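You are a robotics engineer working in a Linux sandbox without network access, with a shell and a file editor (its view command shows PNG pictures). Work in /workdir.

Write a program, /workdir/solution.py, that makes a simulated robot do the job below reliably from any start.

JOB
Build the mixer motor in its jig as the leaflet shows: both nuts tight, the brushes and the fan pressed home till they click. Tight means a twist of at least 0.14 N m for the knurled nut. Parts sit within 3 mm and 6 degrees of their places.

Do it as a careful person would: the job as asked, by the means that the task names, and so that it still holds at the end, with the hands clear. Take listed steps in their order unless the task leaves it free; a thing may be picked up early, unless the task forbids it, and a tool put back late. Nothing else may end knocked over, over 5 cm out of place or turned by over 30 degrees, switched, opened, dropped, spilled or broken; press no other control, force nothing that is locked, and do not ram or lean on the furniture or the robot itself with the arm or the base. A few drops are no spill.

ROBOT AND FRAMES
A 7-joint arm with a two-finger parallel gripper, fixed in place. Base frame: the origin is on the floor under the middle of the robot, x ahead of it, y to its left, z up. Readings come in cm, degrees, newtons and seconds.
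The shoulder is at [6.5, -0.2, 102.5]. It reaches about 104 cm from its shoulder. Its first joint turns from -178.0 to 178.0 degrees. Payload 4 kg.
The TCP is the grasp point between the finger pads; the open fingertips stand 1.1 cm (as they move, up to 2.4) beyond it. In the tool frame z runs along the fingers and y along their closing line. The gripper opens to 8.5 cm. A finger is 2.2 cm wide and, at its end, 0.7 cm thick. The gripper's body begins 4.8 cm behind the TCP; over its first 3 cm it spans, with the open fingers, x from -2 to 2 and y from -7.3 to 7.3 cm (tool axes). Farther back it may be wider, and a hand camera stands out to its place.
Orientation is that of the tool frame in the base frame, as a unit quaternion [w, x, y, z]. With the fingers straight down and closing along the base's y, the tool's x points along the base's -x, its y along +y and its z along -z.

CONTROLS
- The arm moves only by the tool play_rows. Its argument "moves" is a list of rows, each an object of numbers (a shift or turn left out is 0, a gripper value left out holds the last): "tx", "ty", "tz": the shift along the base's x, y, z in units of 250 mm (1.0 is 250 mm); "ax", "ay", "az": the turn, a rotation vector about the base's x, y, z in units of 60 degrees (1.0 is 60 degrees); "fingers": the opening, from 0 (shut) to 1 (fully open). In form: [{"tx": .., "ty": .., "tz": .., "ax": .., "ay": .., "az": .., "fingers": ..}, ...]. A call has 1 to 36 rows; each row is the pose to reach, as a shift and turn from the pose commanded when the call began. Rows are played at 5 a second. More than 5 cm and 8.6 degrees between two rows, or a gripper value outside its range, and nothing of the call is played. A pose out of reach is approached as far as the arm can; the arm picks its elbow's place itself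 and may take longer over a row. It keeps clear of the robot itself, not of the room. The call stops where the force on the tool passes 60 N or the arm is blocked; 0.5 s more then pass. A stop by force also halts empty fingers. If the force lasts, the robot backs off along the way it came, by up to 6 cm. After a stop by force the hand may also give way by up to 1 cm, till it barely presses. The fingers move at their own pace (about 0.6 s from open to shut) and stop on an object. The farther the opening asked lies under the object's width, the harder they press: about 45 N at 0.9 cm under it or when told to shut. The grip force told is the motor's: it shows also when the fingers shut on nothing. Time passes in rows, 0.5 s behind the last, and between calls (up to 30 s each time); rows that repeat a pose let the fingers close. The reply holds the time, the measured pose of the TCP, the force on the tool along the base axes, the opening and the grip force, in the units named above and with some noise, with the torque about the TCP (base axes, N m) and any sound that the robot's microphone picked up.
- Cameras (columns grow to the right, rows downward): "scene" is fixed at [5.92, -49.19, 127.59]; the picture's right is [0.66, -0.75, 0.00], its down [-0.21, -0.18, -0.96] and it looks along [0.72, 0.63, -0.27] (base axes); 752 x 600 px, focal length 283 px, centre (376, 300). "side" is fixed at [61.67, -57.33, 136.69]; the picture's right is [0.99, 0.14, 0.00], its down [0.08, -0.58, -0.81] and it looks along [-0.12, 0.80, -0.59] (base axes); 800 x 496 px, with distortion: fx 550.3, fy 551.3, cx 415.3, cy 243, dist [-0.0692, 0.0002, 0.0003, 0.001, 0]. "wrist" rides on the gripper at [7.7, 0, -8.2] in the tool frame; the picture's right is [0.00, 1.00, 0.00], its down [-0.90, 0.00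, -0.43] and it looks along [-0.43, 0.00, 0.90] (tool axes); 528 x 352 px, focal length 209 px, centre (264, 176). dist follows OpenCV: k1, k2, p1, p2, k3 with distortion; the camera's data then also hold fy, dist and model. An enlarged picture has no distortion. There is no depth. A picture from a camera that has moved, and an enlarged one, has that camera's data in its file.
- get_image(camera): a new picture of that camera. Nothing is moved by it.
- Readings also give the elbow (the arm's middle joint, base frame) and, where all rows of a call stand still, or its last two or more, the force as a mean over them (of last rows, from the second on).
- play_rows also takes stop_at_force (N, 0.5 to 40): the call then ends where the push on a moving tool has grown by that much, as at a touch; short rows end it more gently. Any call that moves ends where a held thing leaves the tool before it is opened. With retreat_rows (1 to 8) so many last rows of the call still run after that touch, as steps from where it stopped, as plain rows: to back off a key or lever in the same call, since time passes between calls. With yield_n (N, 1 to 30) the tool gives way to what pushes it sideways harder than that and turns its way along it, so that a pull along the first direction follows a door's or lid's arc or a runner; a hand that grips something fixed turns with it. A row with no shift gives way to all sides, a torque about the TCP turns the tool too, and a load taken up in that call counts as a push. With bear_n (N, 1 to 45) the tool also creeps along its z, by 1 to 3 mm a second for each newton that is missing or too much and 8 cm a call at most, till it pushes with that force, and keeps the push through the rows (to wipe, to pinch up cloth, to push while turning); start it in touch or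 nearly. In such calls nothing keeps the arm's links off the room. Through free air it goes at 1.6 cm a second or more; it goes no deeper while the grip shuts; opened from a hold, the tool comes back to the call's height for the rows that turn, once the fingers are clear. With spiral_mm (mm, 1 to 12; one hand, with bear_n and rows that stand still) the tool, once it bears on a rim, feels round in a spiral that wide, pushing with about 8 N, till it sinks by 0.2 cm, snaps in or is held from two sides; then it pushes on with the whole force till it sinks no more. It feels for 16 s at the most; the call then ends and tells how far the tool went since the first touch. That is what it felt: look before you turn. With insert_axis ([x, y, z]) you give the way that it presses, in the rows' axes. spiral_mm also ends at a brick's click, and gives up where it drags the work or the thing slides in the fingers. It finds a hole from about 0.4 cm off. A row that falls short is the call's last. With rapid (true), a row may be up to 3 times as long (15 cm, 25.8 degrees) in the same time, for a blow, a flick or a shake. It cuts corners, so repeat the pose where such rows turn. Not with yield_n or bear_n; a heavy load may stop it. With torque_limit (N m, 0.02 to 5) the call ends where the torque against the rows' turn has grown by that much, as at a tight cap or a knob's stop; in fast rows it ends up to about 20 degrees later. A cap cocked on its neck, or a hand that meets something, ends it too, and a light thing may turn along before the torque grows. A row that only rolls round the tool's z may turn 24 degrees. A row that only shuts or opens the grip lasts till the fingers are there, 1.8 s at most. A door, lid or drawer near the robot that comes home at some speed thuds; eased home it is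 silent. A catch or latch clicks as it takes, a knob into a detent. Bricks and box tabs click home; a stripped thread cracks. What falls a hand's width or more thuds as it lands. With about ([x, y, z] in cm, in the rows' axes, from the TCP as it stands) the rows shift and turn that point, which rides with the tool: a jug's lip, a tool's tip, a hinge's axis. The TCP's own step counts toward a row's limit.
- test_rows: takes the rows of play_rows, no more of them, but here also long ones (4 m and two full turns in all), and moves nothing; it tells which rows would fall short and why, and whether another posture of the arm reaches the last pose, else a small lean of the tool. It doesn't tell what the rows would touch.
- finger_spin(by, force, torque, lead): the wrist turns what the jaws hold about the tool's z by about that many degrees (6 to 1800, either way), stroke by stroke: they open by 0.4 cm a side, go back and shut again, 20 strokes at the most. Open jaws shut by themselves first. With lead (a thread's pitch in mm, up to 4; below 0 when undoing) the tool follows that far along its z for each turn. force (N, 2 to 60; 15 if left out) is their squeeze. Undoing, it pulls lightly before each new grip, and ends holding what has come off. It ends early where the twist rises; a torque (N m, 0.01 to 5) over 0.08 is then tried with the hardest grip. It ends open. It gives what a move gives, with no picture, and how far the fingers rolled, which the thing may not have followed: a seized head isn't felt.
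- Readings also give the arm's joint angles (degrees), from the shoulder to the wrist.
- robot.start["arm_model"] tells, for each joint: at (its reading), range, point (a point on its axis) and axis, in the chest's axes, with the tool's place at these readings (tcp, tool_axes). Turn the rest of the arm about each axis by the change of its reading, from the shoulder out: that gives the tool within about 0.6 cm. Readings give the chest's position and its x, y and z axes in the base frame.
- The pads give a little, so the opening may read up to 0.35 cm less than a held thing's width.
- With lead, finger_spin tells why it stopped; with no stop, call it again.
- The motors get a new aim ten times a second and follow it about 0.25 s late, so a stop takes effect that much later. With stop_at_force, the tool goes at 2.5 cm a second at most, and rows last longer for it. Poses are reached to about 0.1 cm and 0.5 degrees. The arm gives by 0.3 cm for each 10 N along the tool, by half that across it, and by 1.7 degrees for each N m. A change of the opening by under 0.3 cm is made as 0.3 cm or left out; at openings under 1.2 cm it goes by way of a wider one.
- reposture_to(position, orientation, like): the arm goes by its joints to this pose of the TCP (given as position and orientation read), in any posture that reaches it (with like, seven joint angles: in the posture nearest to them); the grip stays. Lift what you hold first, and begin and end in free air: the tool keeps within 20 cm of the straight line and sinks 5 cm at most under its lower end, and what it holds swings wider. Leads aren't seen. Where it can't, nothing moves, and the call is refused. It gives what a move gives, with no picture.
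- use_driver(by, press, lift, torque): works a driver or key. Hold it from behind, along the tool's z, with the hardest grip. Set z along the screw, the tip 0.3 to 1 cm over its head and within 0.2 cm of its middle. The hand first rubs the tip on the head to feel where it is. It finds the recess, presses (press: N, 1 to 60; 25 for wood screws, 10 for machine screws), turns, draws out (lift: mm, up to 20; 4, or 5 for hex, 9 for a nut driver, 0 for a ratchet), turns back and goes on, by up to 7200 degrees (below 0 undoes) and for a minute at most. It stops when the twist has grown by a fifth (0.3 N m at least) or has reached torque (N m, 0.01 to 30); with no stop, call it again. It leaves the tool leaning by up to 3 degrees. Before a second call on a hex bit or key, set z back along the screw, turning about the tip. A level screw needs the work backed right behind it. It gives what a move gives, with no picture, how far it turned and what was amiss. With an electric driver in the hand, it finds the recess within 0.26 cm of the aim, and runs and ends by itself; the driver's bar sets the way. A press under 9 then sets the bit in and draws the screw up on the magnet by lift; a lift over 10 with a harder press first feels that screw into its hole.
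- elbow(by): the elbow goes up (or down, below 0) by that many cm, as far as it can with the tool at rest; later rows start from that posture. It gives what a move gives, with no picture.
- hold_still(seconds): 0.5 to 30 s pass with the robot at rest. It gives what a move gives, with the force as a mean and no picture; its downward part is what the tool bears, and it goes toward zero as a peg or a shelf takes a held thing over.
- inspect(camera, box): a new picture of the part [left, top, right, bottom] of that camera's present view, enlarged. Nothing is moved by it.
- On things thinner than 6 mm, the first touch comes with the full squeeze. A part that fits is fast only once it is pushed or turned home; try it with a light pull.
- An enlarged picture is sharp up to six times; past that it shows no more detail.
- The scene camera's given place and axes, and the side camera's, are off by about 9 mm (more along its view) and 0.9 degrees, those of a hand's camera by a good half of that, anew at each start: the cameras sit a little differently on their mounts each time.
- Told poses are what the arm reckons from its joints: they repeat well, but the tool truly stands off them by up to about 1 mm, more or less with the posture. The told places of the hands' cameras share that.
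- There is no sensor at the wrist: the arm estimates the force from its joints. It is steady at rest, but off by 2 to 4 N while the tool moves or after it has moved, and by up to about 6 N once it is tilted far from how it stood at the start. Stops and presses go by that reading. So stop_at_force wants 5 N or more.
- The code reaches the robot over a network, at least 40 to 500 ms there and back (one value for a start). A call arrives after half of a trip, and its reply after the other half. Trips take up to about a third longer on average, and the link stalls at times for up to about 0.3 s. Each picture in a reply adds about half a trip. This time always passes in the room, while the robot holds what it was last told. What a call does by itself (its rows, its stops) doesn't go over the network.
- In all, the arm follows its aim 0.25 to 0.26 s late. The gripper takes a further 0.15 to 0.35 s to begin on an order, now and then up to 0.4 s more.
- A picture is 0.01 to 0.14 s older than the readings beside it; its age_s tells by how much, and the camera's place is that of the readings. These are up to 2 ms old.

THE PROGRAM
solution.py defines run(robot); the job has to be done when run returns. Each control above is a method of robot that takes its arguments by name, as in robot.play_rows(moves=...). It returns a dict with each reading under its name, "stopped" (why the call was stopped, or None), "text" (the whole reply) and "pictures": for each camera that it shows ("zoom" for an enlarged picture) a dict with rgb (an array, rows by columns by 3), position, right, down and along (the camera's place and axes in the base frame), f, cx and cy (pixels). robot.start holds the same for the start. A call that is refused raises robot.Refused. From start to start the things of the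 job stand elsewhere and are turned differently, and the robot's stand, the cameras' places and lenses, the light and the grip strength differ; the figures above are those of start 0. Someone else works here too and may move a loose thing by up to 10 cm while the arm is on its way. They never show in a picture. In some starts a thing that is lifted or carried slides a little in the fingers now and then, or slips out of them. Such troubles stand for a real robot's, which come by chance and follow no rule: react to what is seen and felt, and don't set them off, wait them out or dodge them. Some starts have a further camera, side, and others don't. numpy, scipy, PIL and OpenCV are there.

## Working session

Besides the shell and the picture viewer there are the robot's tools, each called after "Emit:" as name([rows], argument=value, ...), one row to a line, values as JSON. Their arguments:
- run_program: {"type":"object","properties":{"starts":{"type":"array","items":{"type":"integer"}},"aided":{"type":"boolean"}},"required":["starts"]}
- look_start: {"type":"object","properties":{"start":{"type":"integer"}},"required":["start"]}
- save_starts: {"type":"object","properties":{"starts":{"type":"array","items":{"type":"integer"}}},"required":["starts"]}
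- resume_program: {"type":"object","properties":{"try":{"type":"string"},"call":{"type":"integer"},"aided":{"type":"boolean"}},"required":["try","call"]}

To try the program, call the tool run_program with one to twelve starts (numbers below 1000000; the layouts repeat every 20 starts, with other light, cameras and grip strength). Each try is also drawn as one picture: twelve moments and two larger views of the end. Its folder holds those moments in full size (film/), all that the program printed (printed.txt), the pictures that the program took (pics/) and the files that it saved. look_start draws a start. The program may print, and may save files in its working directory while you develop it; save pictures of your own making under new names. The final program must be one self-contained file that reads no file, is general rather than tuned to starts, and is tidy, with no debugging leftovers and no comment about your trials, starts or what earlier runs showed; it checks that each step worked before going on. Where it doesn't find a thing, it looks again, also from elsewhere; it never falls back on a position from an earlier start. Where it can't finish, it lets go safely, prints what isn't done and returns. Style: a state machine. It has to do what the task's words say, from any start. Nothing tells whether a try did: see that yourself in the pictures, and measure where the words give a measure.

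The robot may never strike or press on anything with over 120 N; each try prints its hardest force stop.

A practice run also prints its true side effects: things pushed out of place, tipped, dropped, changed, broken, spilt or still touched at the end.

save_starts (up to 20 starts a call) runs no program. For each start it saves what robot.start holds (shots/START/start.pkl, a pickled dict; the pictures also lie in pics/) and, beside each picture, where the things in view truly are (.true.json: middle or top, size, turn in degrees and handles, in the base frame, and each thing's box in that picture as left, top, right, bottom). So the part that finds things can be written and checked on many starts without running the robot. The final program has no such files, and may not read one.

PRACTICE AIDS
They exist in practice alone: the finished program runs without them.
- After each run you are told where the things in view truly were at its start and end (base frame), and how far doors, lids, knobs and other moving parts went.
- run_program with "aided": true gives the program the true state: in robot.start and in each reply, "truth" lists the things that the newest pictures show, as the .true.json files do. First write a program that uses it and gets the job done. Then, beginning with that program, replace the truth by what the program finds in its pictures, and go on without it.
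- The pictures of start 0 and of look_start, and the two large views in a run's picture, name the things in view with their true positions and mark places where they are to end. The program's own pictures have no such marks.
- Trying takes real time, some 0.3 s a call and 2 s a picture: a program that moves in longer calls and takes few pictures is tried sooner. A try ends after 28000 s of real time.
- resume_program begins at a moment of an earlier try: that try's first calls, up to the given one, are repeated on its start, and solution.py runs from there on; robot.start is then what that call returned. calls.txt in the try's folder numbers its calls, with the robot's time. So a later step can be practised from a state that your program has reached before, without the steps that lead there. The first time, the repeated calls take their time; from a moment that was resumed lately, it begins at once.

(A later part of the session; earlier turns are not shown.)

```bash
cd /workdir; cat src/55_census.py
```

```text
# ---------------------------------------------------------------- finding the things on the bench

# How many there are of a kind, its hues, the attitudes in which it rests, and those in which it may lie
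# after a fall; each attitude with the turn about the vertical after which it looks the same (0: any turn).
Kind = namedtuple("Kind", "count hues rests falls", defaults=([],))
UPRIGHT, LYING, INVERTED = np.eye(3), turn(Y, 90), turn(Y, 180)
KINDS = {
    "board": Kind(1, ("wood",), [(UPRIGHT, 360)]),
    "block": Kind(1, ("brown",), [(UPRIGHT, 90)]),
    "armature": Kind(1, ("dark", "copper", "pale", "wood"), [(LYING, 360)]),
    "field coil": Kind(1, ("dark", "copper", "pale"), [(UPRIGHT, 180)],
                       [(turn(X, 90) @ turn(Z, roll), 180) for roll in (0, 33, -33)]),
    "lower bracket": Kind(1, ("pale",), [(UPRIGHT, 180)], [(turn(X, 98.3), 360), (turn(Y, 92.4), 360)]),
    "upper bracket": Kind(1, ("pale",), [(UPRIGHT, 180)], [(turn(Y, 32.9), 360), (turn(X, 90), 360), (INVERTED, 180)]),
    "air baffle": Kind(1, ("pale",), [(UPRIGHT, 180)], [(INVERTED, 180)]),
    "fan": Kind(1, ("pale",), [(UPRIGHT, 30)], [(INVERTED, 30)]),
    "brush": Kind(2, ("red",), [(UPRIGHT, 360)], [(turn(Y, -90), 90)]),
    "bearing": Kind(2, ("pale", "dark"), [(UPRIGHT, 0)], [(LYING, 180)]),
    "nut": Kind(2, ("pale",), [(UPRIGHT, 0)], [(INVERTED, 0), (LYING, 360), (turn(Y, 64), 360)]),
    "sleeve": Kind(2, ("dark",), [(UPRIGHT, 0), (LYING, 180)]),
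}
ROUND = ("bearing", "armature", "sleeve", "nut")
PIVOTS = {"brush": (-0.85, 0, 0.7), "armature": (0, 0, 7.3)}      # the middle of what shows best, if not of the whole


def at_rest(solid, rotation, point):
    """The pose in which a solid, turned so, has its middle over the point and its foot at the point's height."""
    lowest = (solid.skin @ rotation[2]).min() - solid.cell / 2
    return pose(np.r_[point[:2] - rotation[:2] @ solid.middle, point[2] - lowest], rotation)


def ups(kind, attitudes, near):
    """A thing's own directions that may point up in these attitudes; of a round thing, those nearest to `near`."""
    alike = range(0, 360, KINDS[kind].rests[0][1] or 360)
    return [turn(Z, yaw) @ attitude[2] for attitude, _ in attitudes
            for yaw in ([heading(near) - heading(attitude[2])] if kind in ROUND else alike)]


def either_end(kind, placed):
    """The pose and, for a thing whose ends are alike, its reverse; but neither with its top downward."""
    if kind not in ("bearing", "sleeve", "field coil"):
        return [placed]
    return [one for one in (placed, placed @ shift(z=SOLIDS[kind].high[2]) @ spin(X, 180)) if one[2, 2] > -0.15]


def likely_turns(kind, placed):
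    """The pose, and those that a thing of this kind is easily mistaken in."""
    yaws = {"brush": range(0, 360, 30), "armature": (0, 180), "board": (0, 180), "fan": (0, 10, 20)}.get(kind, (0,))
    return [nudged(placed, (0, 0, 0, 0, 0, yaw), PIVOTS.get(kind, (0, 0, 0))) for yaw in yaws]


def other_rests(bench, kind, placed):
    """All the poses in which a thing of this kind could rest where this one is."""
    solid, poses = SOLIDS[kind], []
    pivot = PIVOTS.get(kind, solid.middle)
    point = carry(placed, pivot)
    for attitude, period in KINDS[kind].rests + KINDS[kind].falls:
        for yaw in np.arange(0, period or 1, 15 if kind in ("bearing", "sleeve") else np.clip(90 / solid.size, 10, 30)):
            flat = at_rest(solid, turn(Z, yaw) @ attitude, np.r_[point[:2], bench.support(point, kind)])
            poses.append(pose((point - carry(flat, pivot)) * (1, 1, 0)) @ flat)
    return poses


def likelihood(bench, kind, placed, views, screens):
    """How far a fit is to be trusted: less where it is mostly hidden, sunk into its support or inside another thing."""
    solid, skin = SOLIDS[kind], carry(placed, SOLIDS[kind].skin)
    shown, whole = (sum(len(view.visible(solid, placed, others)) for view in views) for others in (screens, ()))
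    sunk = bench.support(carry(placed, solid.middle), kind) - skin[:, 2].min()
    inside = max((other.covers(carry(inv(at), skin)).mean() for other, at in screens), default=0)
    return min(1.0, 1.5 * shown / max(whole, 1)) * (0.75 if sunk > 0.8 else 1) * (1 - 0.7 * ramp(inside, 0.3, 0.45))


class Chart:
    """What some views show of the bench, laid out on a grid."""

    def __init__(self, bench, views, centre, reach, cell=0.4):
        self.bench, self.views, self.cell = bench, views, cell
        across = np.arange(-reach, reach + cell / 2, cell)
        grid = np.meshgrid(centre[0] + across, centre[1] + across, [bench.height], indexing="ij")
        self.points = np.stack(grid, -1)[:, :, 0]
        self.open = [np.ones(view.rgb.shape[:2], np.float32) for view in views]
        self.ground = [hue_map(view, "table", "wood") for view in views]

    def blank(self, thing):
        """Count the pixels of a known thing as telling nothing about others."""
        for view, pixels in zip(self.views, self.open):
            pixels[silhouette(view, thing.solid, thing.pose, 0.15)] = 0

    def keep_to(self, outline):
        """Count the pixels beyond the table's edge as telling nothing."""
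        for view, pixels in zip(self.views, self.open):
            grid = np.stack(np.meshgrid(np.arange(2, view.size[0], 4), np.arange(2, view.size[1], 4)), -1)
            points = on_plane(view, grid.reshape(-1, 2), self.bench.height)
            inside = inset(outline, points).reshape(grid.shape[:2]) > 0.4
            pixels *= cv2.resize(inside.astype(np.float32), tuple(view.size), interpolation=cv2.INTER_NEAREST)

    def gather(self, maps, points):
        """The mean of the views' maps at these points, and how many views show each."""
        total, count = np.zeros(points.shape[:2], np.float32), np.zeros(points.shape[:2], np.float32)
        for view, values, pixels in zip(self.views, maps, self.open):
            frame = inv(view.camera).astype(np.float32)
            grid = view.pixels(points.astype(np.float32) @ frame[:3, :3].T + frame[:3, 3]).astype(np.float32)
            total += cv2.remap(values * pixels, grid, None, cv2.INTER_LINEAR)
            count += cv2.remap(pixels, grid, None, cv2.INTER_LINEAR)
        return total / np.maximum(count, 0.3), count

    def hue(self, *hues):
        return self.gather([hue_map(view, *hues) for view in self.views], self.points)

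    def bareness(self, thing):
        """How much of bare table or wood the views show where this thing would be; where they show nothing, some."""
        value, count = self.gather(self.ground, (thing.skin + thing.centre)[None] / 2)
        return float(np.where(count > 0.5, value, 0.6).mean())

    def changes(self, earlier, kind):
        """Poses at which something of this kind's size stands out, where the earlier chart had bare table or wood."""
        solid, layers = SOLIDS[kind], []
        floor = np.dstack([self.points[..., :2], self.bench.support(self.points)])
        for height in (0.8, 2.0, 3.5):
            (now, count), (then, known) = (chart.gather(chart.ground, floor + height * Z) for chart in (self, earlier))
            change = (np.where(known > 0.5, then, 0.6) - now) * np.minimum(count / 1.5, 1)
            layers.append(cv2.GaussianBlur(change, (0, 0), min(solid.size, 5) / 4 / self.cell))
        change = np.max(layers, 0)
        peaks = (change > 0.2) & (change == maximum_filter(change, 2 * int(solid.size / self.cell) + 3))
        return [pose(point - PIVOTS.get(kind, solid.middle)) for point in floor[peaks][np.argsort(-change[peaks])[:4]]]

    def stencil(self, kind, rotation):
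        """The top of a thing and a rim round it, in cells: for each, its height (or -1)."""
        solid = SOLIDS[kind]
        skin = solid.skin[solid.skin[:, 0] < 0] if kind == "brush" else solid.skin
        points = carry(at_rest(solid, rotation, np.zeros(3)), skin)
        points = points[points[:, 2] < 8]
        half = int(np.abs(points[:, :2]).max() / self.cell) + 5
        cells = np.round(points[:, :2] / self.cell).astype(int) + half
        top = np.full((2 * half + 1,) * 2, -1, np.float32)
        np.maximum.at(top, tuple(cells.T), points[:, 2])
        top = cv2.morphologyEx(top, cv2.MORPH_CLOSE, np.ones((3, 3) if solid.step > 0.2 else (1, 1)))
        away, nearest = distance_transform_edt(top < 0, return_indices=True)
        return top, np.where((away > 1.1) & (away < 3.1), top[tuple(nearest)], -1)

    def proposals(self, kind, attitudes, most):
        """Poses at which the kind's hues fill its outline and stop at its rim, the likeliest first."""
        solid, maps = SOLIDS[kind], [hue_map(view, *KINDS[kind].hues) for view in self.views]
        floor = self.points.copy()
        if solid.size < 4:
            floor[..., 2] = self.bench.support(self.points, kind)
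        layers, found, allowed = {}, [], inset(self.bench.outline, self.points) > 0
        for rest, period in attitudes:
            best, turns = np.full(allowed.shape, -1.0), np.zeros(allowed.shape)
            for yaw in np.arange(0, period or 1, np.clip(50 / solid.size, 4, 30)):
                means = []
                for heights in self.stencil(kind, turn(Z, yaw) @ rest):
                    levels, total, weight = np.round(heights / 0.8), 0, 0
                    for level in np.unique(levels[heights >= 0]):
                        if level not in layers:
                            value, count = self.gather(maps, floor + 0.8 * level * Z)
                            seen = np.minimum(count / 1.5, 1)
                            layers[level] = np.dstack([value * seen, seen])
                        kernel = ((levels == level) & (heights >= 0)).astype(np.float32) / (heights >= 0).sum()
                        sums = cv2.filter2D(layers[level], -1, kernel, borderType=cv2.BORDER_CONSTANT)
                        total, weight = total + sums[..., 0], weight + sums[..., 1]
                    means.append(total / np.maximum(weight, 0.6))
                score = np.where(allowed, means[0] - 0.7 * means[1], -1)
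                turns[score > best] = yaw
                best = np.maximum(best, score)
            peaks = np.argwhere((best > 0.12) & (best == maximum_filter(best, 2 * int(solid.size / 2 / self.cell) + 3)))
            found += [(best[i, j], at_rest(solid, turn(Z, turns[i, j]) @ rest, floor[i, j]), period) for i, j in peaks]
        return sorted(found, key=lambda f: -f[0])[:most]

    def confirm(self, kind, guesses, turning, *ignored):
        """Fit guesses at one spot to the edges in the views that show it best. Returns a pose and how well it fits."""
        solid = SOLIDS[kind]
        middle = carry(guesses[0], solid.middle)
        points = carry(guesses[0], solid.skin[::max(1, len(solid.skin) // 60)])
        views = sorted(self.views, key=lambda view: (between(view.camera[:3, 3] - middle, Z) / 90
                                                     - view.holds(view.project(points)).mean()))[:4]
        screens = self.bench.screens(middle, *ignored)
        grain, step = max(0.2, solid.size / 45), np.clip(25 / solid.size, 2, 10)
        yaws = (-step, 0, step) if turning else (0,)
        tried = [search(solid, guess, views, 5 * grain, grain, yaws, 2 * grain, screens) for guess in guesses]
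        placed, score = max(tried, key=lambda pair: pair[1])
        return placed, score * likelihood(self.bench, kind, placed, views, screens)


def inset(outline, points):
    """How far points lie inside a convex outline."""
    sides = np.roll(outline, -1, 0) - outline
    normals = sides[:, ::-1] * (-1, 1) / np.linalg.norm(sides, axis=1, keepdims=True)
    normals *= np.sign(((outline.mean(0) - outline) * normals).sum(1))[:, None]
    depth = np.full(points.shape[:-1], np.inf)
    for corner, normal in zip(outline, normals):
        depth = np.minimum(depth, (points[..., :2] - corner) @ normal)
    return depth


def table_outline(chart):
    blue, count = chart.hue("table")
    cells = cv2.morphologyEx(((blue > 0.8) & (count > 0.9)).astype(np.uint8), cv2.MORPH_OPEN, np.ones((7, 7)))
    return cv2.convexHull(np.vstack([chart.bench.outline, chart.points[cells > 0][:, :2]]).astype(np.float32))[:, 0]


def find_leaflet(chart, viewer):
    """The leaflet stands on its long edge and faces the viewer: table before its foot, paper behind."""
    (blue, count), (paper, _) = chart.hue("table"), chart.hue("pale")
    seen = np.minimum(count, 1)
    ahead = chart.points - viewer
    cells = np.arange(-round(26 / chart.cell), round(26 / chart.cell) + 1) * chart.cell
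    offsets = np.stack(np.meshgrid(cells, cells, [0.0], indexing="ij"), -1)[:, :, 0]
    best = (0.0, None)
    for yaw in range(0, 360, 3):
        x, y, _ = np.moveaxis(offsets @ turn(Z, yaw), -1, 0)
        sheet = (np.abs(x) < 21) & (y > 0) & (y < 3)
        around = (np.abs(x) < 25) & (np.abs(y) < 3) & ~sheet
        score = sum(cv2.filter2D(hue * seen, -1, (zone / zone.sum()).astype(np.float32), borderType=cv2.BORDER_CONSTANT)
                    for hue, zone in ((paper - blue, sheet), (blue - paper, around)))
        score[ahead @ turn(Z, yaw)[:, 1] < 0.5 * np.hypot(ahead[..., 0], ahead[..., 1])] = 0
        if score.max() > best[0]:
            best = (score.max(), pose(chart.points.reshape(-1, 3)[score.argmax()], turn(Z, yaw) @ turn(X, 62.5)))
    note("leaflet", score=best[0])
    return [Thing("leaflet", best[1])] if best[0] > 1.05 else []


def overlaps(thing, other):
    """Whether two things would have to fill the same space."""
    small, big = sorted((thing, other), key=lambda one: one.solid.size)
    if big.kind not in ("jig", "board") and np.linalg.norm(thing.centre - other.centre) < 0.6 * small.solid.size + 0.3:
        return True
    return big.solid.covers(carry(inv(big.pose), small.skin)).mean() > 0.35


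def census(chart, wanted, earlier):
    """Find the wanted kinds (a list, with repeats) and put them on the bench.

    With an `earlier` chart they are also sought as they lie after a fall, and most of all where it was bare then.
    """
    bench, wanted = chart.bench, list(wanted)
    chart.keep_to(bench.outline)
    for thing in bench.things:
        if thing.kind not in ("jig", "board"):
            chart.blank(thing)
    small = [kind for kind in KINDS if KINDS[kind].count == 2]
    for kinds in [[kind] for kind in KINDS if kind not in small] + [small]:
        found = []
        for kind in set(kinds) & set(wanted):
            groups = [KINDS[kind].rests] + [[attitude] for attitude in KINDS[kind].falls if earlier]
            spots = [(hue, likely_turns(kind, guess), period > 0) for group in groups
                     for hue, guess, period in chart.proposals(kind, group, 30 if kind in small else 4)]
            if earlier:
                spots += [(0.2, other_rests(bench, kind, guess), False) for guess in chart.changes(earlier, kind)]
            for hue, guesses, turning in spots:
                placed, edge = chart.confirm(kind, guesses, turning)
                thing = Thing(kind, placed)
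                change = max(0.0, earlier.bareness(thing) - chart.bareness(thing)) if earlier else 0.0
                refuted = sum(other.kind == kind and overlaps(thing, other) for other in bench.mirages)
                found.append((edge + 0.3 * hue + 0.4 * change - 0.2 * refuted, thing))
        found.sort(key=lambda pair: -pair[0])
        note("census", kinds=kinds, found=found)
        for score, thing in found:
            if score > 0.36 and thing.kind in wanted and not any(overlaps(thing, other) for other in bench.things):
                wanted.remove(thing.kind)
                bench.things.append(thing)
                if thing.kind != "board":
                    chart.blank(thing)


def still_there(chart, thing):
    placed, score = chart.confirm(thing.kind, likely_turns(thing.kind, thing.pose), False, thing)
    return score > 0.22 and np.linalg.norm(carry(placed, thing.solid.middle) - thing.centre) < 1.0


def settled(bench, kind, placed):
    """The nearest pose in which the thing rests on its support alone, and by how many cm it differs."""
    solid, options = SOLIDS[kind], []
    middle = carry(placed, solid.middle)
    foot = np.r_[middle[:2], bench.support(middle, kind)]
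    for up in ups(kind, KINDS[kind].rests + KINDS[kind].falls, placed[2, :3]):
        flat = at_rest(solid, swing(placed[:3, :3] @ up, Z) @ placed[:3, :3], foot)
        options.append((flat, farthest(solid, flat, placed)))
    return min(options, key=lambda pair: pair[1])


def rests_well(kind, rotation):
    return any(between(up, rotation[2, :3]) < 2 for up in ups(kind, KINDS[kind].rests, rotation[2, :3]))


def fit_closely(bench, thing, views):
    """Fit a loose thing to close views. Returns its pose, the share of its contour found, and if it rests well."""
    kind, solid, screens = thing.kind, thing.solid, bench.screens(thing.centre, thing)
    rough = max(0.14, solid.size / 40)

    def best_of(guesses, keep, best=(None, -1.0)):
        reach, floor = max(1.15, 6 * rough), bench.height - 0.25
        tried = [search(solid, guess, views, reach, rough, (0,), 5 * rough, screens, floor) for guess in guesses]
        for guess, _ in sorted(tried, key=lambda pair: -pair[1])[:keep]:
            placed, share = refine(solid, guess, views, (0.4, 0.4, 0.4, 6, 6, 5), 0.3, screens)
            share *= likelihood(bench, kind, placed, views, screens)
            best = max(best, (placed, share), key=lambda pair: pair[1])
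        return best

    def doubtful(placed, share):
        skin = carry(placed, solid.skin)
        return share < 0.4 or settled(bench, kind, placed)[1] > 0.3 or (bench.support(skin) - skin[:, 2]).max() > 0.3

    best = best_of(likely_turns(kind, thing.pose), 2)
    if doubtful(*best) or kind in ("nut", "sleeve", "brush"):
        best = best_of(other_rests(bench, kind, thing.pose), 3, best)
    tilts = [turn(Z, yaw) @ X * size for size in (0.5, 1) for yaw in range(0, 360, 45)]
    for turns in (tilts, lattice(1, 1, 1) * 0.35, lattice(1, 1, 1) * 0.2):
        if doubtful(*best) and (turns is tilts or best[1] > 0.22):
            guesses = [nudged(best[0], np.r_[0, 0, 0, one * min(24, 110 / solid.size)], solid.middle) for one in turns]
            best = best_of(guesses, 4, best)
    placed, share = max(either_end(kind, best[0]), key=lambda one: one[:3, 2] @ thing.pose[:3, 2]), best[1]
    flat, off = settled(bench, kind, placed)
    note("free fit", share=share, off=off)
    if off < 0.45:
        flat, flat_share = refine(solid, flat, views, (0.3, 0.3, 0.003, 0.02, 0.02, 3), 0.2, screens)
        if off < 0.3 or flat_share > share - 0.06:
            return flat, flat_share * likelihood(bench, kind, flat, views, screens), rests_well(kind, flat)
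    return placed, share, False
```

```bash
cd /workdir; cat src/80_job.py src/90_run.py
```

```text
# ---------------------------------------------------------------- the state machine

PECKS = [(0.11, angle) for angle in (0, 180, 60, 240, 120, 300)] + [(0.22, angle) for angle in range(0, 360, 40)]
BRUSH_TRIES = [(0, 0), (0, 0.14), (0, -0.14), (0.13, 0.05), (-0.13, 0.05), (0, 0.28), (0, -0.26),
               (0.13, 0.2), (-0.13, 0.2), (0.13, -0.12), (-0.13, -0.12), (0.25, 0.05), (-0.25, 0.05)]
CIRCLES = [(radius, angle) for radius in (0.1, 0.2) for angle in range(0, 360, 45)] + [(0, 0)] * 2
SPAN = (-34, 104)                                          # the bearings that the survey takes in
RINGS = ((42, -8, 18), (53, -13, 15), (62, -18, 13))       # distance, lean and spacing of the survey's views
FAIR = 4.0                                                 # a grasp that costs more is worth a regrasp
PATIENCE = 12                                              # troubles in one step before the job is given up
MENDS = {"bearing": "seat", "nut": "screw", "brush": "pinch", "fan": "seat"}


class Job(Worker):
    """Each state is a method that returns the name of the next state."""

    def __init__(self, robot):
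        super().__init__(robot)
        self.jig = self.views = self.first_chart = self.reason = None
        self.part = self.chosen = self.placing = self.bias = None
        self.done, self.flaws = [], []
        self.staging = self.entering = self.fast = False
        self.troubles = self.searches = self.mends = 0

    @property
    def step(self):
        return STEPS[len(self.done)]

    @property
    def frame(self):
        """The motor's frame: that of the lower bracket, once it stands in the jig."""
        return self.done[0].pose if self.done else self.jig.pose @ shift(z=1.0)

    def advance(self, state):
        """Run one state. Returns the next one, which after a trouble is its remedy."""
        try:
            return getattr(self, state)()
        except (Trouble, self.arm.robot.Refused, ArithmeticError, LookupError, ValueError, cv2.error) as trouble:
            note(f"TROUBLE in {state}: {trouble}" + ("" if isinstance(trouble, Trouble) else traceback.format_exc()[-600:]))
            self.troubles, self.reason = self.troubles + 1, str(trouble)
            if self.troubles > PATIENCE + 6:
                return None
            if self.troubles > PATIENCE + (3 if self.arm.gripping else 0):
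                return "leave"
            return getattr(trouble, "remedy", "recover")

    # -- after a trouble

    def recover(self):
        if self.held:
            return "withdraw" if self.entering else "set_down"
        return "verify" if self.entering else "choose" if self.bench else "survey"

    def withdraw(self):
        """Draw the part back out the way it came, to put it down and take it anew."""
        self.entering = not self.edge_on(self.backed_off(), 0.3, 12)
        return "release" if self.entering else "set_down"

    def slipped(self):
        """The part has left the fingers: it may be on its way into the motor, or anywhere on the table."""
        thing = self.held
        thing.pose, thing.examined = self.arm.tool @ inv(self.hold), False
        self.held = self.grasp = self.hold = None
        self.arm.go(shift(z=3) @ self.arm.tool, 0.8)
        self.entering = bool(self.placing) and math.dist(thing.centre[:2], self.jig.centre[:2]) < 9
        if self.entering:
            return "trace"
        self.bench.things.remove(thing)
        return "survey"

    def leave(self):
        """Ease down whatever is still in the hand, and draw the hand clear."""
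        if self.arm.gripping:
            height = self.room().lowest(self.arm.tool, self.arm.opening) - self.bench.height
            self.edge_on(shift(z=-height) @ self.arm.tool, 0.4)
            self.let_go()
        self.held = None
        if self.bench:
            self.rise()
        return None

    # -- finding things

    def glide(self, polar):
        """Move through the free air high over the bench."""
        arm = self.arm
        for _ in range(4):
            if arm.play(eased(arm, arm.here(), np.array(polar, float), 4.0), FULL_OPEN):
                return
            if not arm.shied:
                break
        raise Trouble("the arm was stopped on its way")

    def survey(self):
        """Take pictures all over the table; each new search does so from other places."""
        arm, level, self.entering = self.arm, self.arm.shoulder[2] + 4.5, False
        if self.bench:
            self.rise()
        else:
            arm.go(shift(z=max(0.0, level + 2 - arm.tool[2, 3])) @ arm.tool, 3.0, FULL_OPEN)
            arm.reposture(0)
        self.views, span = [], SPAN
        for ring, (distance, lean, spacing) in enumerate(RINGS):
            bearings = np.arange(span[1] - self.searches * 0.4 % 1 * spacing, span[0] - spacing / 2, -spacing)
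            bearings, views = bearings[::-1] if ring == 1 else bearings, []
            for bearing in bearings:
                self.glide([bearing, distance - 2 * (self.searches % 3), level, 0, lean, 0])
                views.append(arm.look([132, 12 - 6 * ring, 396, 188 - 6 * ring]))
            if arm.eye.table is None:
                arm.eye.table = table_colour([view.rgb for view in views])
            seen = [bearing for bearing, view in zip(bearings, views)
                    if hue_map(view, "table")[:120, 130:400].mean() > 0.05]
            span = np.clip((min(seen) - 18, max(seen) + 18), *SPAN) if seen else span
            self.views += [view for view in views if hue_map(view, "table").mean() > 0.02]
        self.searches += 1
        return "take_stock" if self.bench else "calibrate"

    def calibrate(self):
        """Find the jig, and with it the true place of the hand camera."""
        arm, views = self.arm, []
        placed = find_jig(self.views, table_height(self.views))
        if placed is None:
            raise Trouble("the jig is not in sight")
        jig = Thing("jig", placed)
        bearing, top = arm.polar(placed)[0], placed[:3, 3] + 1.8 * Z
        for roll, lean, height in ((-120, (0, 0), 22), (-120, (0, 0), 36), (0, (0, 0), 36), (0, (0, 0), 22),
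                                   (0, (30, 0), 21), (0, (-30, 0), 21), (0, (0, -28), 21), (120, (0, 0), 22)):
            rotation = arm.from_polar([bearing, 1, 0, *lean, roll])[:3, :3]
            self.glide(arm.polar(pose(top + rotation[:, 2] * height / rotation[2, 2], rotation)))
            arm.raise_elbow(6)
            views.append(arm.look_at(jig.skin[::20], 2.0))
        jig.pose, misfit = calibrate(arm.eye, views, placed)
        note("calibrated", jig=jig.pose[:3, 3], misfit=misfit)
        if misfit > 0.12:
            raise Trouble("the views of the jig disagree")
        self.jig, self.bench = jig, Bench(jig.pose[2, 3])
        self.bench.things.append(jig)
        return "take_stock"

    def missing(self):
        return [kind for kind in KINDS for _ in range(KINDS[kind].count - len(self.bench.all(kind)))]

    def take_stock(self):
        """Strike out what is no longer in its place, and find what is missing."""
        bench = self.bench
        if not bench.all("leaflet"):
            bench.things += find_leaflet(Chart(bench, self.views, self.jig.centre, 70, 0.8), self.arm.shoulder)
        chart = Chart(bench, self.views, self.jig.centre, 62)
        bench.outline = table_outline(chart)
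        bench.things = [thing for thing in bench.things
                        if thing.fitted or thing.kind not in KINDS or still_there(chart, thing)]
        census(chart, self.missing(), self.first_chart)
        note("stock", job=self)
        self.views, self.first_chart = None, self.first_chart or chart
        return "survey" if self.searches == 1 and (self.missing() or not bench.all("leaflet")) else "choose"

    def refute(self, thing, why):
        """Strike out a thing that was likely never there, and look for it anew."""
        self.bench.things.remove(thing)
        self.bench.mirages.append(thing)
        raise Trouble(why, "survey")

    def examine(self, thing):
        """Look at a loose thing from close by, to see just how it lies; in doubt, from a third side too."""
        views = self.views_of(thing)
        placed, share, flat = fit_closely(self.bench, thing, views)
        if share > 0.15 and (share < 0.36 or not flat):
            views.append(self.view_of(thing, views, 2.0))
            placed, share, flat = fit_closely(self.bench, thing, views)
        note("located", thing, placed, share, views, flat=flat)
        if share < (0.28 if thing.solid.size > 3 else 0.33):
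            self.refute(thing, f"the {thing.kind} is not where it was seen")
        if thing.rolled and flat:
            placed, thing.shifts = placed @ shift(z=0.7) @ spin(X, 90) @ shift(z=-0.7), 1
        thing.pose, thing.flat, thing.examined = placed, flat, True

    # -- choosing what to pick up, and how

    def choose(self):
        self.entering, self.placing = False, None
        if len(self.done) == len(STEPS) or self.troubles > PATIENCE:
            return "leave"
        loose = [thing for thing in self.bench.loose() if thing.kind == self.step.kind]
        if not loose:
            self.reason = f"no {self.step.kind} is to be found"
            return "survey" if self.searches < 9 else "leave"
        self.arm.raise_elbow(35)
        self.part = min(loose, key=lambda thing: np.linalg.norm(thing.centre - self.jig.centre) - 30 * thing.shifts)
        self.examine(self.part)
        return "plan"

    def step_cost(self, thing, *ignored):
        return grasp_for_step(self.arm, self.room(thing, *ignored), thing, self.step, self.frame)

    def stage(self, thing):
        """Where to shift a thing: the step's part so that the step can follow, any other out of the way."""
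        def sequel(shifted):
            if thing is self.part:
                handy = 1.5 * Z - unit((shifted.centre - self.arm.shoulder) * (1, 1, 0))
                return min(self.step_cost(shifted, thing)[0], 13 - 3 * shifted.pose[:3, 2] @ handy)
            distance = np.linalg.norm(shifted.centre - self.part.centre)
            tilt = 0 if thing.kind in ("armature", "sleeve") else between(shifted.pose[:3, 2], Z)
            return 6 * ramp(distance, 16, 8) + tilt / 15

        return Staging(self.arm, self.bench, thing, sequel)

    def neighbours(self, thing):
        """The other loose things, the nearest first, each with its distance."""
        tree = cKDTree(thing.skin)
        others = [(tree.query(other.skin)[0].min(), other) for other in self.bench.loose() if other is not thing]
        return sorted(others, key=lambda pair: pair[0])

    def way_to_shift(self, thing, chain=()):
        """The thing and a grasp to shift it by; or, if others hinder that, one of them and a grasp for that."""
        near = [other for distance, other in self.neighbours(thing) if distance < 6 and other not in chain]
        loads = [other for other in near if lies_on(other, thing)]
        if not loads and thing.shifts < 3:
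            options = []
            for placed in either_end(thing.kind, thing.pose):
                thing.pose = placed
                options.append((*self.stage(thing).grasp(), placed))
            _, grasp, thing.pose = min(options, key=lambda option: option[0])
            if grasp:
                return thing, grasp
        for other in (loads or near)[:3] if len(chain) < 2 else ():
            found = self.way_to_shift(other, (*chain, thing))
            if found:
                return found
        return None

    def next_move(self):
        """What to pick up next, by which grasp, and whether it is only to be shifted."""
        part, loose = self.part, self.bench.loose()
        for thing in loose if not self.done else ():
            found = thing is not part and crowds(thing, self.frame) and self.way_to_shift(thing, (part,))
            if found:
                return (*found, True)
        cost, grasp = self.step_cost(part)
        covered = any(lies_on(other, part) for other in loose if other is not part)
        if grasp and not covered and (part.flat or part.shifts > 1) and (cost < FAIR or part.shifts):
            return part, grasp, False
        if part.shifts and not grasp:
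            loose.sort(key=lambda thing: min(np.linalg.norm(thing.centre - at.centre) for at in (part, self.jig)))
            for thing in loose[1:5]:
                found = self.step_cost(part, thing)[1] and self.way_to_shift(thing, (part,))
                if found:
                    return (*found, True)
        found = self.way_to_shift(part)
        if found:
            return (*found, True)
        if grasp:
            return part, grasp, False
        if part.cornered:
            self.refute(part, f"there is no way to grasp the {part.kind}")
        part.cornered = True
        raise Trouble(f"there is no way to grasp the {part.kind}")

    def plan(self):
        """Settle on the next move, looking closely at whatever the hand or the thing would pass narrowly."""
        doubtful = [other for distance, other in self.neighbours(self.part) if distance < 1.0 and not other.examined]
        if not doubtful:
            thing, grasp, self.staging = self.next_move()
            self.chosen = (thing, grasp)
            tools = [thing.pose @ grasp.hold @ shift(z=-back) for back in (0, 2, 4.5)]
            opening = open_wide(grasp.grip)
            doubtful = [other for other in self.bench.loose() if not other.examined
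                        and (other is thing or min(hand_gap(tool, opening, other.skin) for tool in tools) < 0.9)]
            note("grasp", kind=thing.kind, staging=self.staging, pitch=grasp.pitch, hold=grasp.hold[:3, 3], polar=self.arm.polar(tools[0]))
        for other in doubtful:
            self.examine(other)
        return "plan" if doubtful else "pick"

    def pick(self):
        self.take(*self.chosen)
        self.arm.go(shift(z=4) @ self.origin, 0.7)
        self.held.rolled = False
        if self.held.kind == "brush" and not self.staging:
            self.check_carbon()
        return "set_down" if self.staging else "bring"

    def set_down(self):
        """Put the held thing down on bare table; or back where it was, if it is slipping or no place is found."""
        arm, thing, goal = self.arm, self.held, None
        for _ in range(3):
            if not self.check_hold() and goal is not None:
                break
            at_origin = apart(arm.tool, shift(z=4) @ self.origin) < 0.5
            placed = None if self.unsure and at_origin else self.stage(thing).best(self.hold, self.grasp.grip.width)[1]
            goal = self.origin if placed is None else placed @ self.hold
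            goal = shift(z=max(0.0, self.bench.height + 0.12 - hand_lowest(goal, self.grasp.grip.width))) @ goal
            note("set down", back=placed is None, at=goal[:3, 3], polar=arm.polar(goal))
            if placed is None and at_origin:
                break
            self.travel(shift(z=3 if placed is not None else 4) @ goal)
< truncated lines 297-454 >
...   eased_off = pose(way * ((arm.tool[:3, 3] - start[:3, 3]) @ way) + offset) @ start
        arm.play(arm.line(arm.aim, eased_off, 0.4), base=arm.aim)
        return ahead

    def fingertips(self, rotation, opening):
        """The pose of the tool, turned so, with the lowest edge of its fingertips on top of the part at home."""
        edge, top = -1.1 if rotation[2, 0] > 0.2 else 0, carry(self.home, (0, 0, self.part.solid.high[2]))
        return pose(top - rotation @ (edge, 0, tip_reach(opening)), rotation)

    def centre(self):
        """Move a bearing that rides on its seat's edge to the middle: a squeeze between the studs, a shove across."""
        arm, thing, grasp = self.arm, self.part, self.chosen[1]
        tool, home = self.home @ grasp.hold, self.frame @ self.placing.home
        across = unit(tool[:3, 0] * (1, 1, 0))
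        foot, top = ((carry(thing.pose, (0, 0, z)) - home[:3, 3]) @ across for z in (-0.5, thing.solid.high[2]))
        around = pose(0.42 * Z + min(top, 0.3) * across) @ tool
        self.travel(shift(z=3) @ around, open_wide(grasp.grip))
        self.edge_on(around, 0.2)
        arm.set_fingers(grasp.grip.width - 0.2)
        note("squeezed", width=arm.opening, force=arm.force, at=arm.tool[:3, 3] - around[:3, 3], foot=foot, top=top)
        arm.set_fingers(grasp.grip.width + 0.8)
        arm.go(shift(z=1.5) @ arm.tool, 0.4)
        arm.set_fingers(0.5)
        side = across * math.copysign(1, foot)
        rim = pose(top * across + 1.45 * side) @ self.fingertips(swing(tool[:3, 2], across - Z) @ tool[:3, :3], 0.5)
        arm.go(pose(1.5 * Z - side) @ rim, 0.4)
        if self.edge_on(shift(z=1.0) @ rim, 0.2):
            arm.go(shift(z=-0.15) @ rim, 0.1, stop_at_force=5)
            note("hooked", force=arm.force, at=arm.tool[:3, 3] - rim[:3, 3])
            arm.push(-(side + 0.6 * Z) * (1.5 + abs(foot)), 0.06, stop_at_force=36)
            note("shoved", force=arm.force, at=arm.tool[:3, 3] - rim[:3, 3])
        arm.go(shift(z=1.2) @ arm.tool, 0.3)
        return "seat"

    def unseat(self):
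        """Draw a steeply cocked bearing out sideways, to fit it anew: a straight lift takes the bracket along."""
        arm, thing, grasp, home = self.arm, self.part, self.chosen[1], self.frame @ self.placing.home
        foot, top = ((carry(thing.pose, (0, 0, z)) - home[:3, 3]) * (1, 1, 0) for z in (-0.5, thing.solid.high[2]))
        self.take(thing, grasp._replace(hold=inv(thing.pose) @ pose(top + 0.34 * Z) @ home @ grasp.hold))
        for way in (0.8 * unit(foot) + 0.45 * Z, 1.8 * unit(foot) + 0.55 * Z):
            free = arm.go(pose(way) @ self.origin, 0.08, stop_at_force=25)
            note("drawn", free=free, force=arm.force, at=arm.tool[:3, 3] - self.origin[:3, 3], way=way)
        if not free or apart(arm.tool, self.origin) < 1.4:
            self.let_go()
        arm.go(shift(z=4) @ arm.tool, 0.7)
        self.entering = not self.held
        raise Trouble("the lower bearing lies cocked on its seat", "set_down" if self.held else "trace")

    def seat(self):
        """Press a bearing, or a fan that has not clicked, home with the fingertips; a cocked bearing at its rim too."""
        arm, thing, short = self.arm, self.part, max(self.shortfall(), 0.0)
        lower = self.step.title == "lower bearing"
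        opening = 1.1 if self.step.title == "upper bearing" else 0.5
        goal, lefts = self.fingertips((self.home @ self.chosen[1].hold)[:3, :3], opening), {}
        if self.mends:
            self.travel(shift(z=short + 3) @ goal, opening)
        else:
            arm.go(shift(z=1.3) @ arm.tool, 0.4)
            arm.set_fingers(opening)
        for aside in (0,) if not lower else (0.65, -0.65, 0) if self.mends else (0, 0.65, -0.65, 0):
            spot = pose(unit(goal[:3, 0] * (1, 1, 0)) * aside) @ goal
            arm.go(shift(z=short + 0.5) @ spot, 0.3)
            arm.go(shift(z=short + 0.3) @ spot, 0.1)
            arm.go(shift(z=-0.2) @ spot, 0.1, stop_at_force=6)
            slack = 0.07 if thing.kind == "bearing" and not aside else None
            lefts[aside] = self.press(spot, 46 if not lower else 40 if self.mends else 36, slack)
            note("seated", aside=aside, left=lefts[aside])
            if lefts[aside] < 0.08 and not aside:
                break
            arm.go(shift(z=0.6) @ arm.tool, 0.3)
        arm.go(shift(z=4) @ arm.tool, 0.8)
        if thing.kind == "bearing" and (lefts[0] > 0.16 or np.ptp(list(lefts.values())) > 0.35):
            raise Trouble(f"the {self.step.title} does not go home", "trace")
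        return "verify"

    def screw(self):
        """Take a nut that sits on its stud squarely, and turn it down tight."""
        arm, grasp = self.arm, self.chosen[1]
        tool = pose(-self.way * max(self.shortfall(), 0.0)) @ self.home @ grasp.hold
        if self.mends:
            self.travel(shift(z=3) @ tool, open_wide(grasp.grip))
        if apart(arm.tool, tool) > 0.08 or between(arm.tool[:3, 2], tool[:3, 2]) > 1.5:
            self.edge_on(tool, 0.2)
        for _ in range(4):
            arm.read(arm.robot.finger_spin(by=900, force=15, torque=0.25, lead=1.0))
            note("spun", width=arm.opening, left=(arm.tool[:3, 3] - (self.home @ grasp.hold)[:3, 3]), text=arm.stopped)
            if arm.stopped:
                break
        self.fast, arm.aim = "torque asked for" in (arm.stopped or ""), arm.tool
        arm.go(shift(z=4) @ arm.tool, 0.8)
        return "verify"

    def give(self):
        """How far the top of the motor has given way to the part."""
        top = self.done[7]
        view = self.arm.look_at(top.skin[::10], 1.0)
        shifts, screens = np.arange(-0.6, 1.2, 0.04), self.bench.screens(top.centre, top)
        scores = sweep(top.solid, self.bias @ top.pose, shifts[:, None] * self.way, [view], 0.08, screens)
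        note("give", shift=shifts[scores.argmax()], score=scores.max(), show=([view], [(top.solid, pose(shifts[scores.argmax()] * self.way) @ self.bias @ top.pose)]))
        return shifts[scores.argmax()]

    def plug(self):
        """Slide a brush part way into its holder. A miss is seen, not felt: the motor tips that easily."""
        arm, step, centre = self.arm, self.step, self.bias
        across = np.cross(Z, self.way)
        for aside, up in BRUSH_TRIES:
            if aside or up:
                self.bias = pose(across * aside + Z * up) @ centre
                self.line_up()
            arm.push(self.way * (self.shortfall() - step.lead + 0.55), 0.09)
            if self.shortfall() + self.give() < step.lead - 0.22:
                break
            arm.push(-self.way * 0.85, 0.15)
            if self.give() < -0.15:
                break
        else:
            self.part.rolled = self.part.carbon < 0.586
            raise Trouble("the brush finds no way in")
        for reach in (0.15, 0.25, 0.35):
            arm.push(self.way * (self.shortfall() - 0.8), 0.09)
            if self.shortfall() + self.give() < 0.97:
                break
            wiggle = [pose(d * reach * k) @ arm.aim
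                      for d in (Z, across, Z) for k in (0.5, 1, 0.5, 0, -0.5, -1, -0.5, 0)]
            arm.play(wiggle, base=arm.aim)
        short = self.shortfall()
        self.let_go()
        self.part.pose = pose(-self.way * short) @ self.frame @ self.placing.home
        arm.go(shift(z=4) @ arm.tool, 0.5)
        return "pinch"

    def pinch(self):
        """Squeeze a brush home: one finger on its cap, the other behind the upper bracket."""
        arm, brush, top = self.arm, self.part, self.done[7]
        home = self.frame @ self.placing.home
        width = 6.76
        poses = [home @ shift(3.2) @ spin(Z, -12 * side) @ pose((-1.41, -2.15 * side, 0.4), tool_down(yaw))
                 for side in (1, -1) for yaw in (90, -90)]
        tips = min(poses, key=lambda tool: strain(arm, tool @ shift(z=-2)))
        self.travel(tips @ shift(z=-7.5), FULL_OPEN)
        view = arm.look_at(np.vstack([top.skin[::10], brush.skin[::10]]), 0.8)
        bias = self.anchor(view, top.centre, 6.0, ("upper bracket",))
        shorts, screens = np.arange(-0.1, 1.5, 0.04), self.bench.screens(brush.centre, brush)
        found = []
        for sag in (0, 3, 6, 9, 12):
            placed = bias @ home @ shift(1.2, 0, 0.7) @ spin(Y, -sag) @ shift(-1.2, 0, -0.7)
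            scores = sweep(brush.solid, placed, -shorts[:, None] * self.way, [view], 0.08, screens)
            found.append((scores.max(), shorts[scores.argmax()], 2.9 * math.tan(math.radians(sag)), placed))
        _, short, sag, placed = max(found, key=lambda f: f[0])
        note("brush stands", short=short, sag=sag, score=[f[0] for f in found], show=([view], [(brush.solid, pose(-self.way * short) @ placed)]))

        def hand(left, opening, rise):
            """The pose with the outer finger on the cap of a brush that is `left` short of home."""
            offset = Z * rise - self.way * (left + (width - opening) / 2)
            return pose(offset) @ bias @ tips @ shift(z=-tip_reach(opening))

        start = hand((short + FULL_OPEN - width) / 2, FULL_OPEN, -sag / 2)
        arm.go(shift(z=2.4) @ start, 0.6)
        arm.go(shift(z=2.0) @ start, 0.2)
        arm.go(start, 0.2, stop_at_force=7)
        note("pinch stopped", when=arm.stopped, off=arm.tool[:3, 3] - start[:3, 3], force=arm.force)
        if sag > 0.2:
            arm.go(hand(short - 0.2, FULL_OPEN, -sag / 2), 0.1)
            arm.go(hand(short - 0.45, FULL_OPEN, sag / 2), 0.08)
            short -= 0.3
        last = -1.1
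        for left in np.arange(short + 0.1, -1.2, -0.36):
            opening = width + max(left, 0)
            arm.play([hand(max(left, 0), opening, sag / 2)] * 2, width + left, base=arm.aim)
            note("push", left=left, width=arm.opening, force=arm.force, torque=arm.torque, sound=arm.heard)
            if left < last:
                break
            if "snap" in arm.heard:
                last = max(last, min(left, -0.1))
        arm.play([hand(0.8, FULL_OPEN, sag / 2)], FULL_OPEN, base=arm.aim)
        arm.go(shift(z=5) @ arm.tool, 0.6)
        return "verify"

    def release(self):
        self.let_go()
        self.arm.go(shift(z=4) @ self.arm.tool, 0.8)
        return "verify"

    # -- checking a step

    def motor_views(self, margin):
        """Two views of the part, each set right by the parts that are in place."""
        views = self.views_of(self.part, margin)
        for view in views:
            view.tool = inv(self.anchor(view, self.part.pose[:3, 3])) @ view.tool
        return views

    def standing(self, placed):
        """How far a part in this pose is short of home, and whether it is on its way there: in line and not tilted."""
        home, middle = self.frame @ self.placing.home, self.part.solid.middle
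        offset = carry(home, middle) - carry(placed, middle)
        upright = between(placed[:3, 2], home[:3, 2]) < (14 if self.part.kind in MENDS else 5)
        return float(offset @ self.way), upright and np.linalg.norm(np.cross(offset, self.way)) < 0.4

    def verify(self):
        """See that the part sits in its place, and has clicked or is tight if it should be."""
        thing = self.part
        thing.pose = self.frame @ self.placing.home
        views, screens = self.motor_views(2.0), self.bench.screens(thing.centre, thing)
        placed, share = refine(thing.solid, thing.pose, views, (0.1, 0.1, 0.2, 3, 3, 2), 0.4, screens)
        note("verified", thing, placed, share, views, local=(inv(self.frame) @ placed)[:3, 3], tilt=between(placed[:3, 2], Z))
        short, in_line = self.standing(placed)
        if thing.kind == "bearing":
            self.fast = short < 0.06 and between(placed[:3, 2], Z) < 4
        self.fast = self.fast or thing.kind in ("brush", "fan") and "snap" in self.arm.heard
        least = 0.48 if self.step.title == "lower bearing" else 0.3 if self.mends else 0.38
        if share < least or short > 0.24 or not in_line:
            raise Trouble(f"the {self.step.title} is not in its place", "trace")
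        if not self.fast and self.mends < 3:
            self.mends += 1
            raise Trouble(f"the {self.step.title} is not fast", MENDS[thing.kind])
        if not self.fast:
            self.flaws.append(f"the {self.step.title} is not fast")
        if thing.kind not in ("armature", "upper bracket"):     # later parts are aimed by how these stand off home
            thing.pose = refine(thing.solid, thing.pose, views, (0.1, 0.1, 0.002, 0.02, 0.02, 1), 0.3, screens)[0]
        thing.fitted = True
        self.done.append(thing)
        self.troubles, self.searches = 0, 1
        return "choose"

    def trace(self):
        """Look for the part all along its way into the motor, and choose how to go on from there."""
        thing, lead, home = self.part, self.step.lead, self.frame @ self.placing.home
        thing.pose = pose(-self.way * lead / 2) @ home
        views, screens = self.motor_views(2.5 + lead / 2), self.bench.screens(thing.centre, thing)
        lower = self.step.title == "lower bearing"      # no shaft or stud holds it up or keeps it straight
        shorts, tilts, depth = ([0.2], (8, 15, 22), 0.15) if lower else (np.arange(0, lead + 1.1, 1.0), (8,), 0.6)
        guesses = [nudged(home, np.r_[-self.way * short, turn(Z, yaw) @ X * tilt], thing.solid.middle)
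                   for short in shorts
                   for tilt, yaw in [(0, 0), *itertools.product(tilts, range(0, 360, 90 // len(tilts)))]]
        tried = [search(thing.solid, guess, views, 0.75, 0.15, (0,), depth, screens) for guess in guesses]
        fits = [refine(thing.solid, guess, views, (0.3, 0.3, 0.3, 6, 6, 5), 0.3, screens)
                for guess, _ in sorted(tried, key=lambda pair: -pair[1])[:8 if lower else 4]]
        fits = [(placed, share) for placed, share in fits if self.standing(placed)[0] > -0.3]
        placed, share = max(fits, key=lambda pair: pair[1], default=(home, 0))
        note("traced", thing, placed, share, views, standing=self.standing(placed))
        if share < 0.36:
            self.bench.things.remove(thing)
            return "survey"
        thing.pose, thing.shifts, self.mends = placed, 0, self.mends + 1
        short, in_line = self.standing(placed)
        if lower and apart(placed, home) < 1.3:
            aside = math.dist(carry(placed, (0, 0, -0.5))[:2], home[:2, 3])
            return "seat" if aside < 0.13 else "unseat" if aside > 0.48 and self.mends % 2 else "centre"
        if in_line and short < 0.2:
            return "verify"
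        return MENDS[thing.kind] if in_line and thing.kind in MENDS and short < lead - 0.1 else "choose"


def run(robot):
    job, state = Job(robot), "survey"
    while state:
        state = job.advance(state)
    for flaw in job.flaws:
        print(f"Not done: {flaw}.")
    left = [step.title for step in STEPS[len(job.done):]]
    if left:
        print(f"Not done: {', '.join(left)}. Stopped because {job.reason}.")
```

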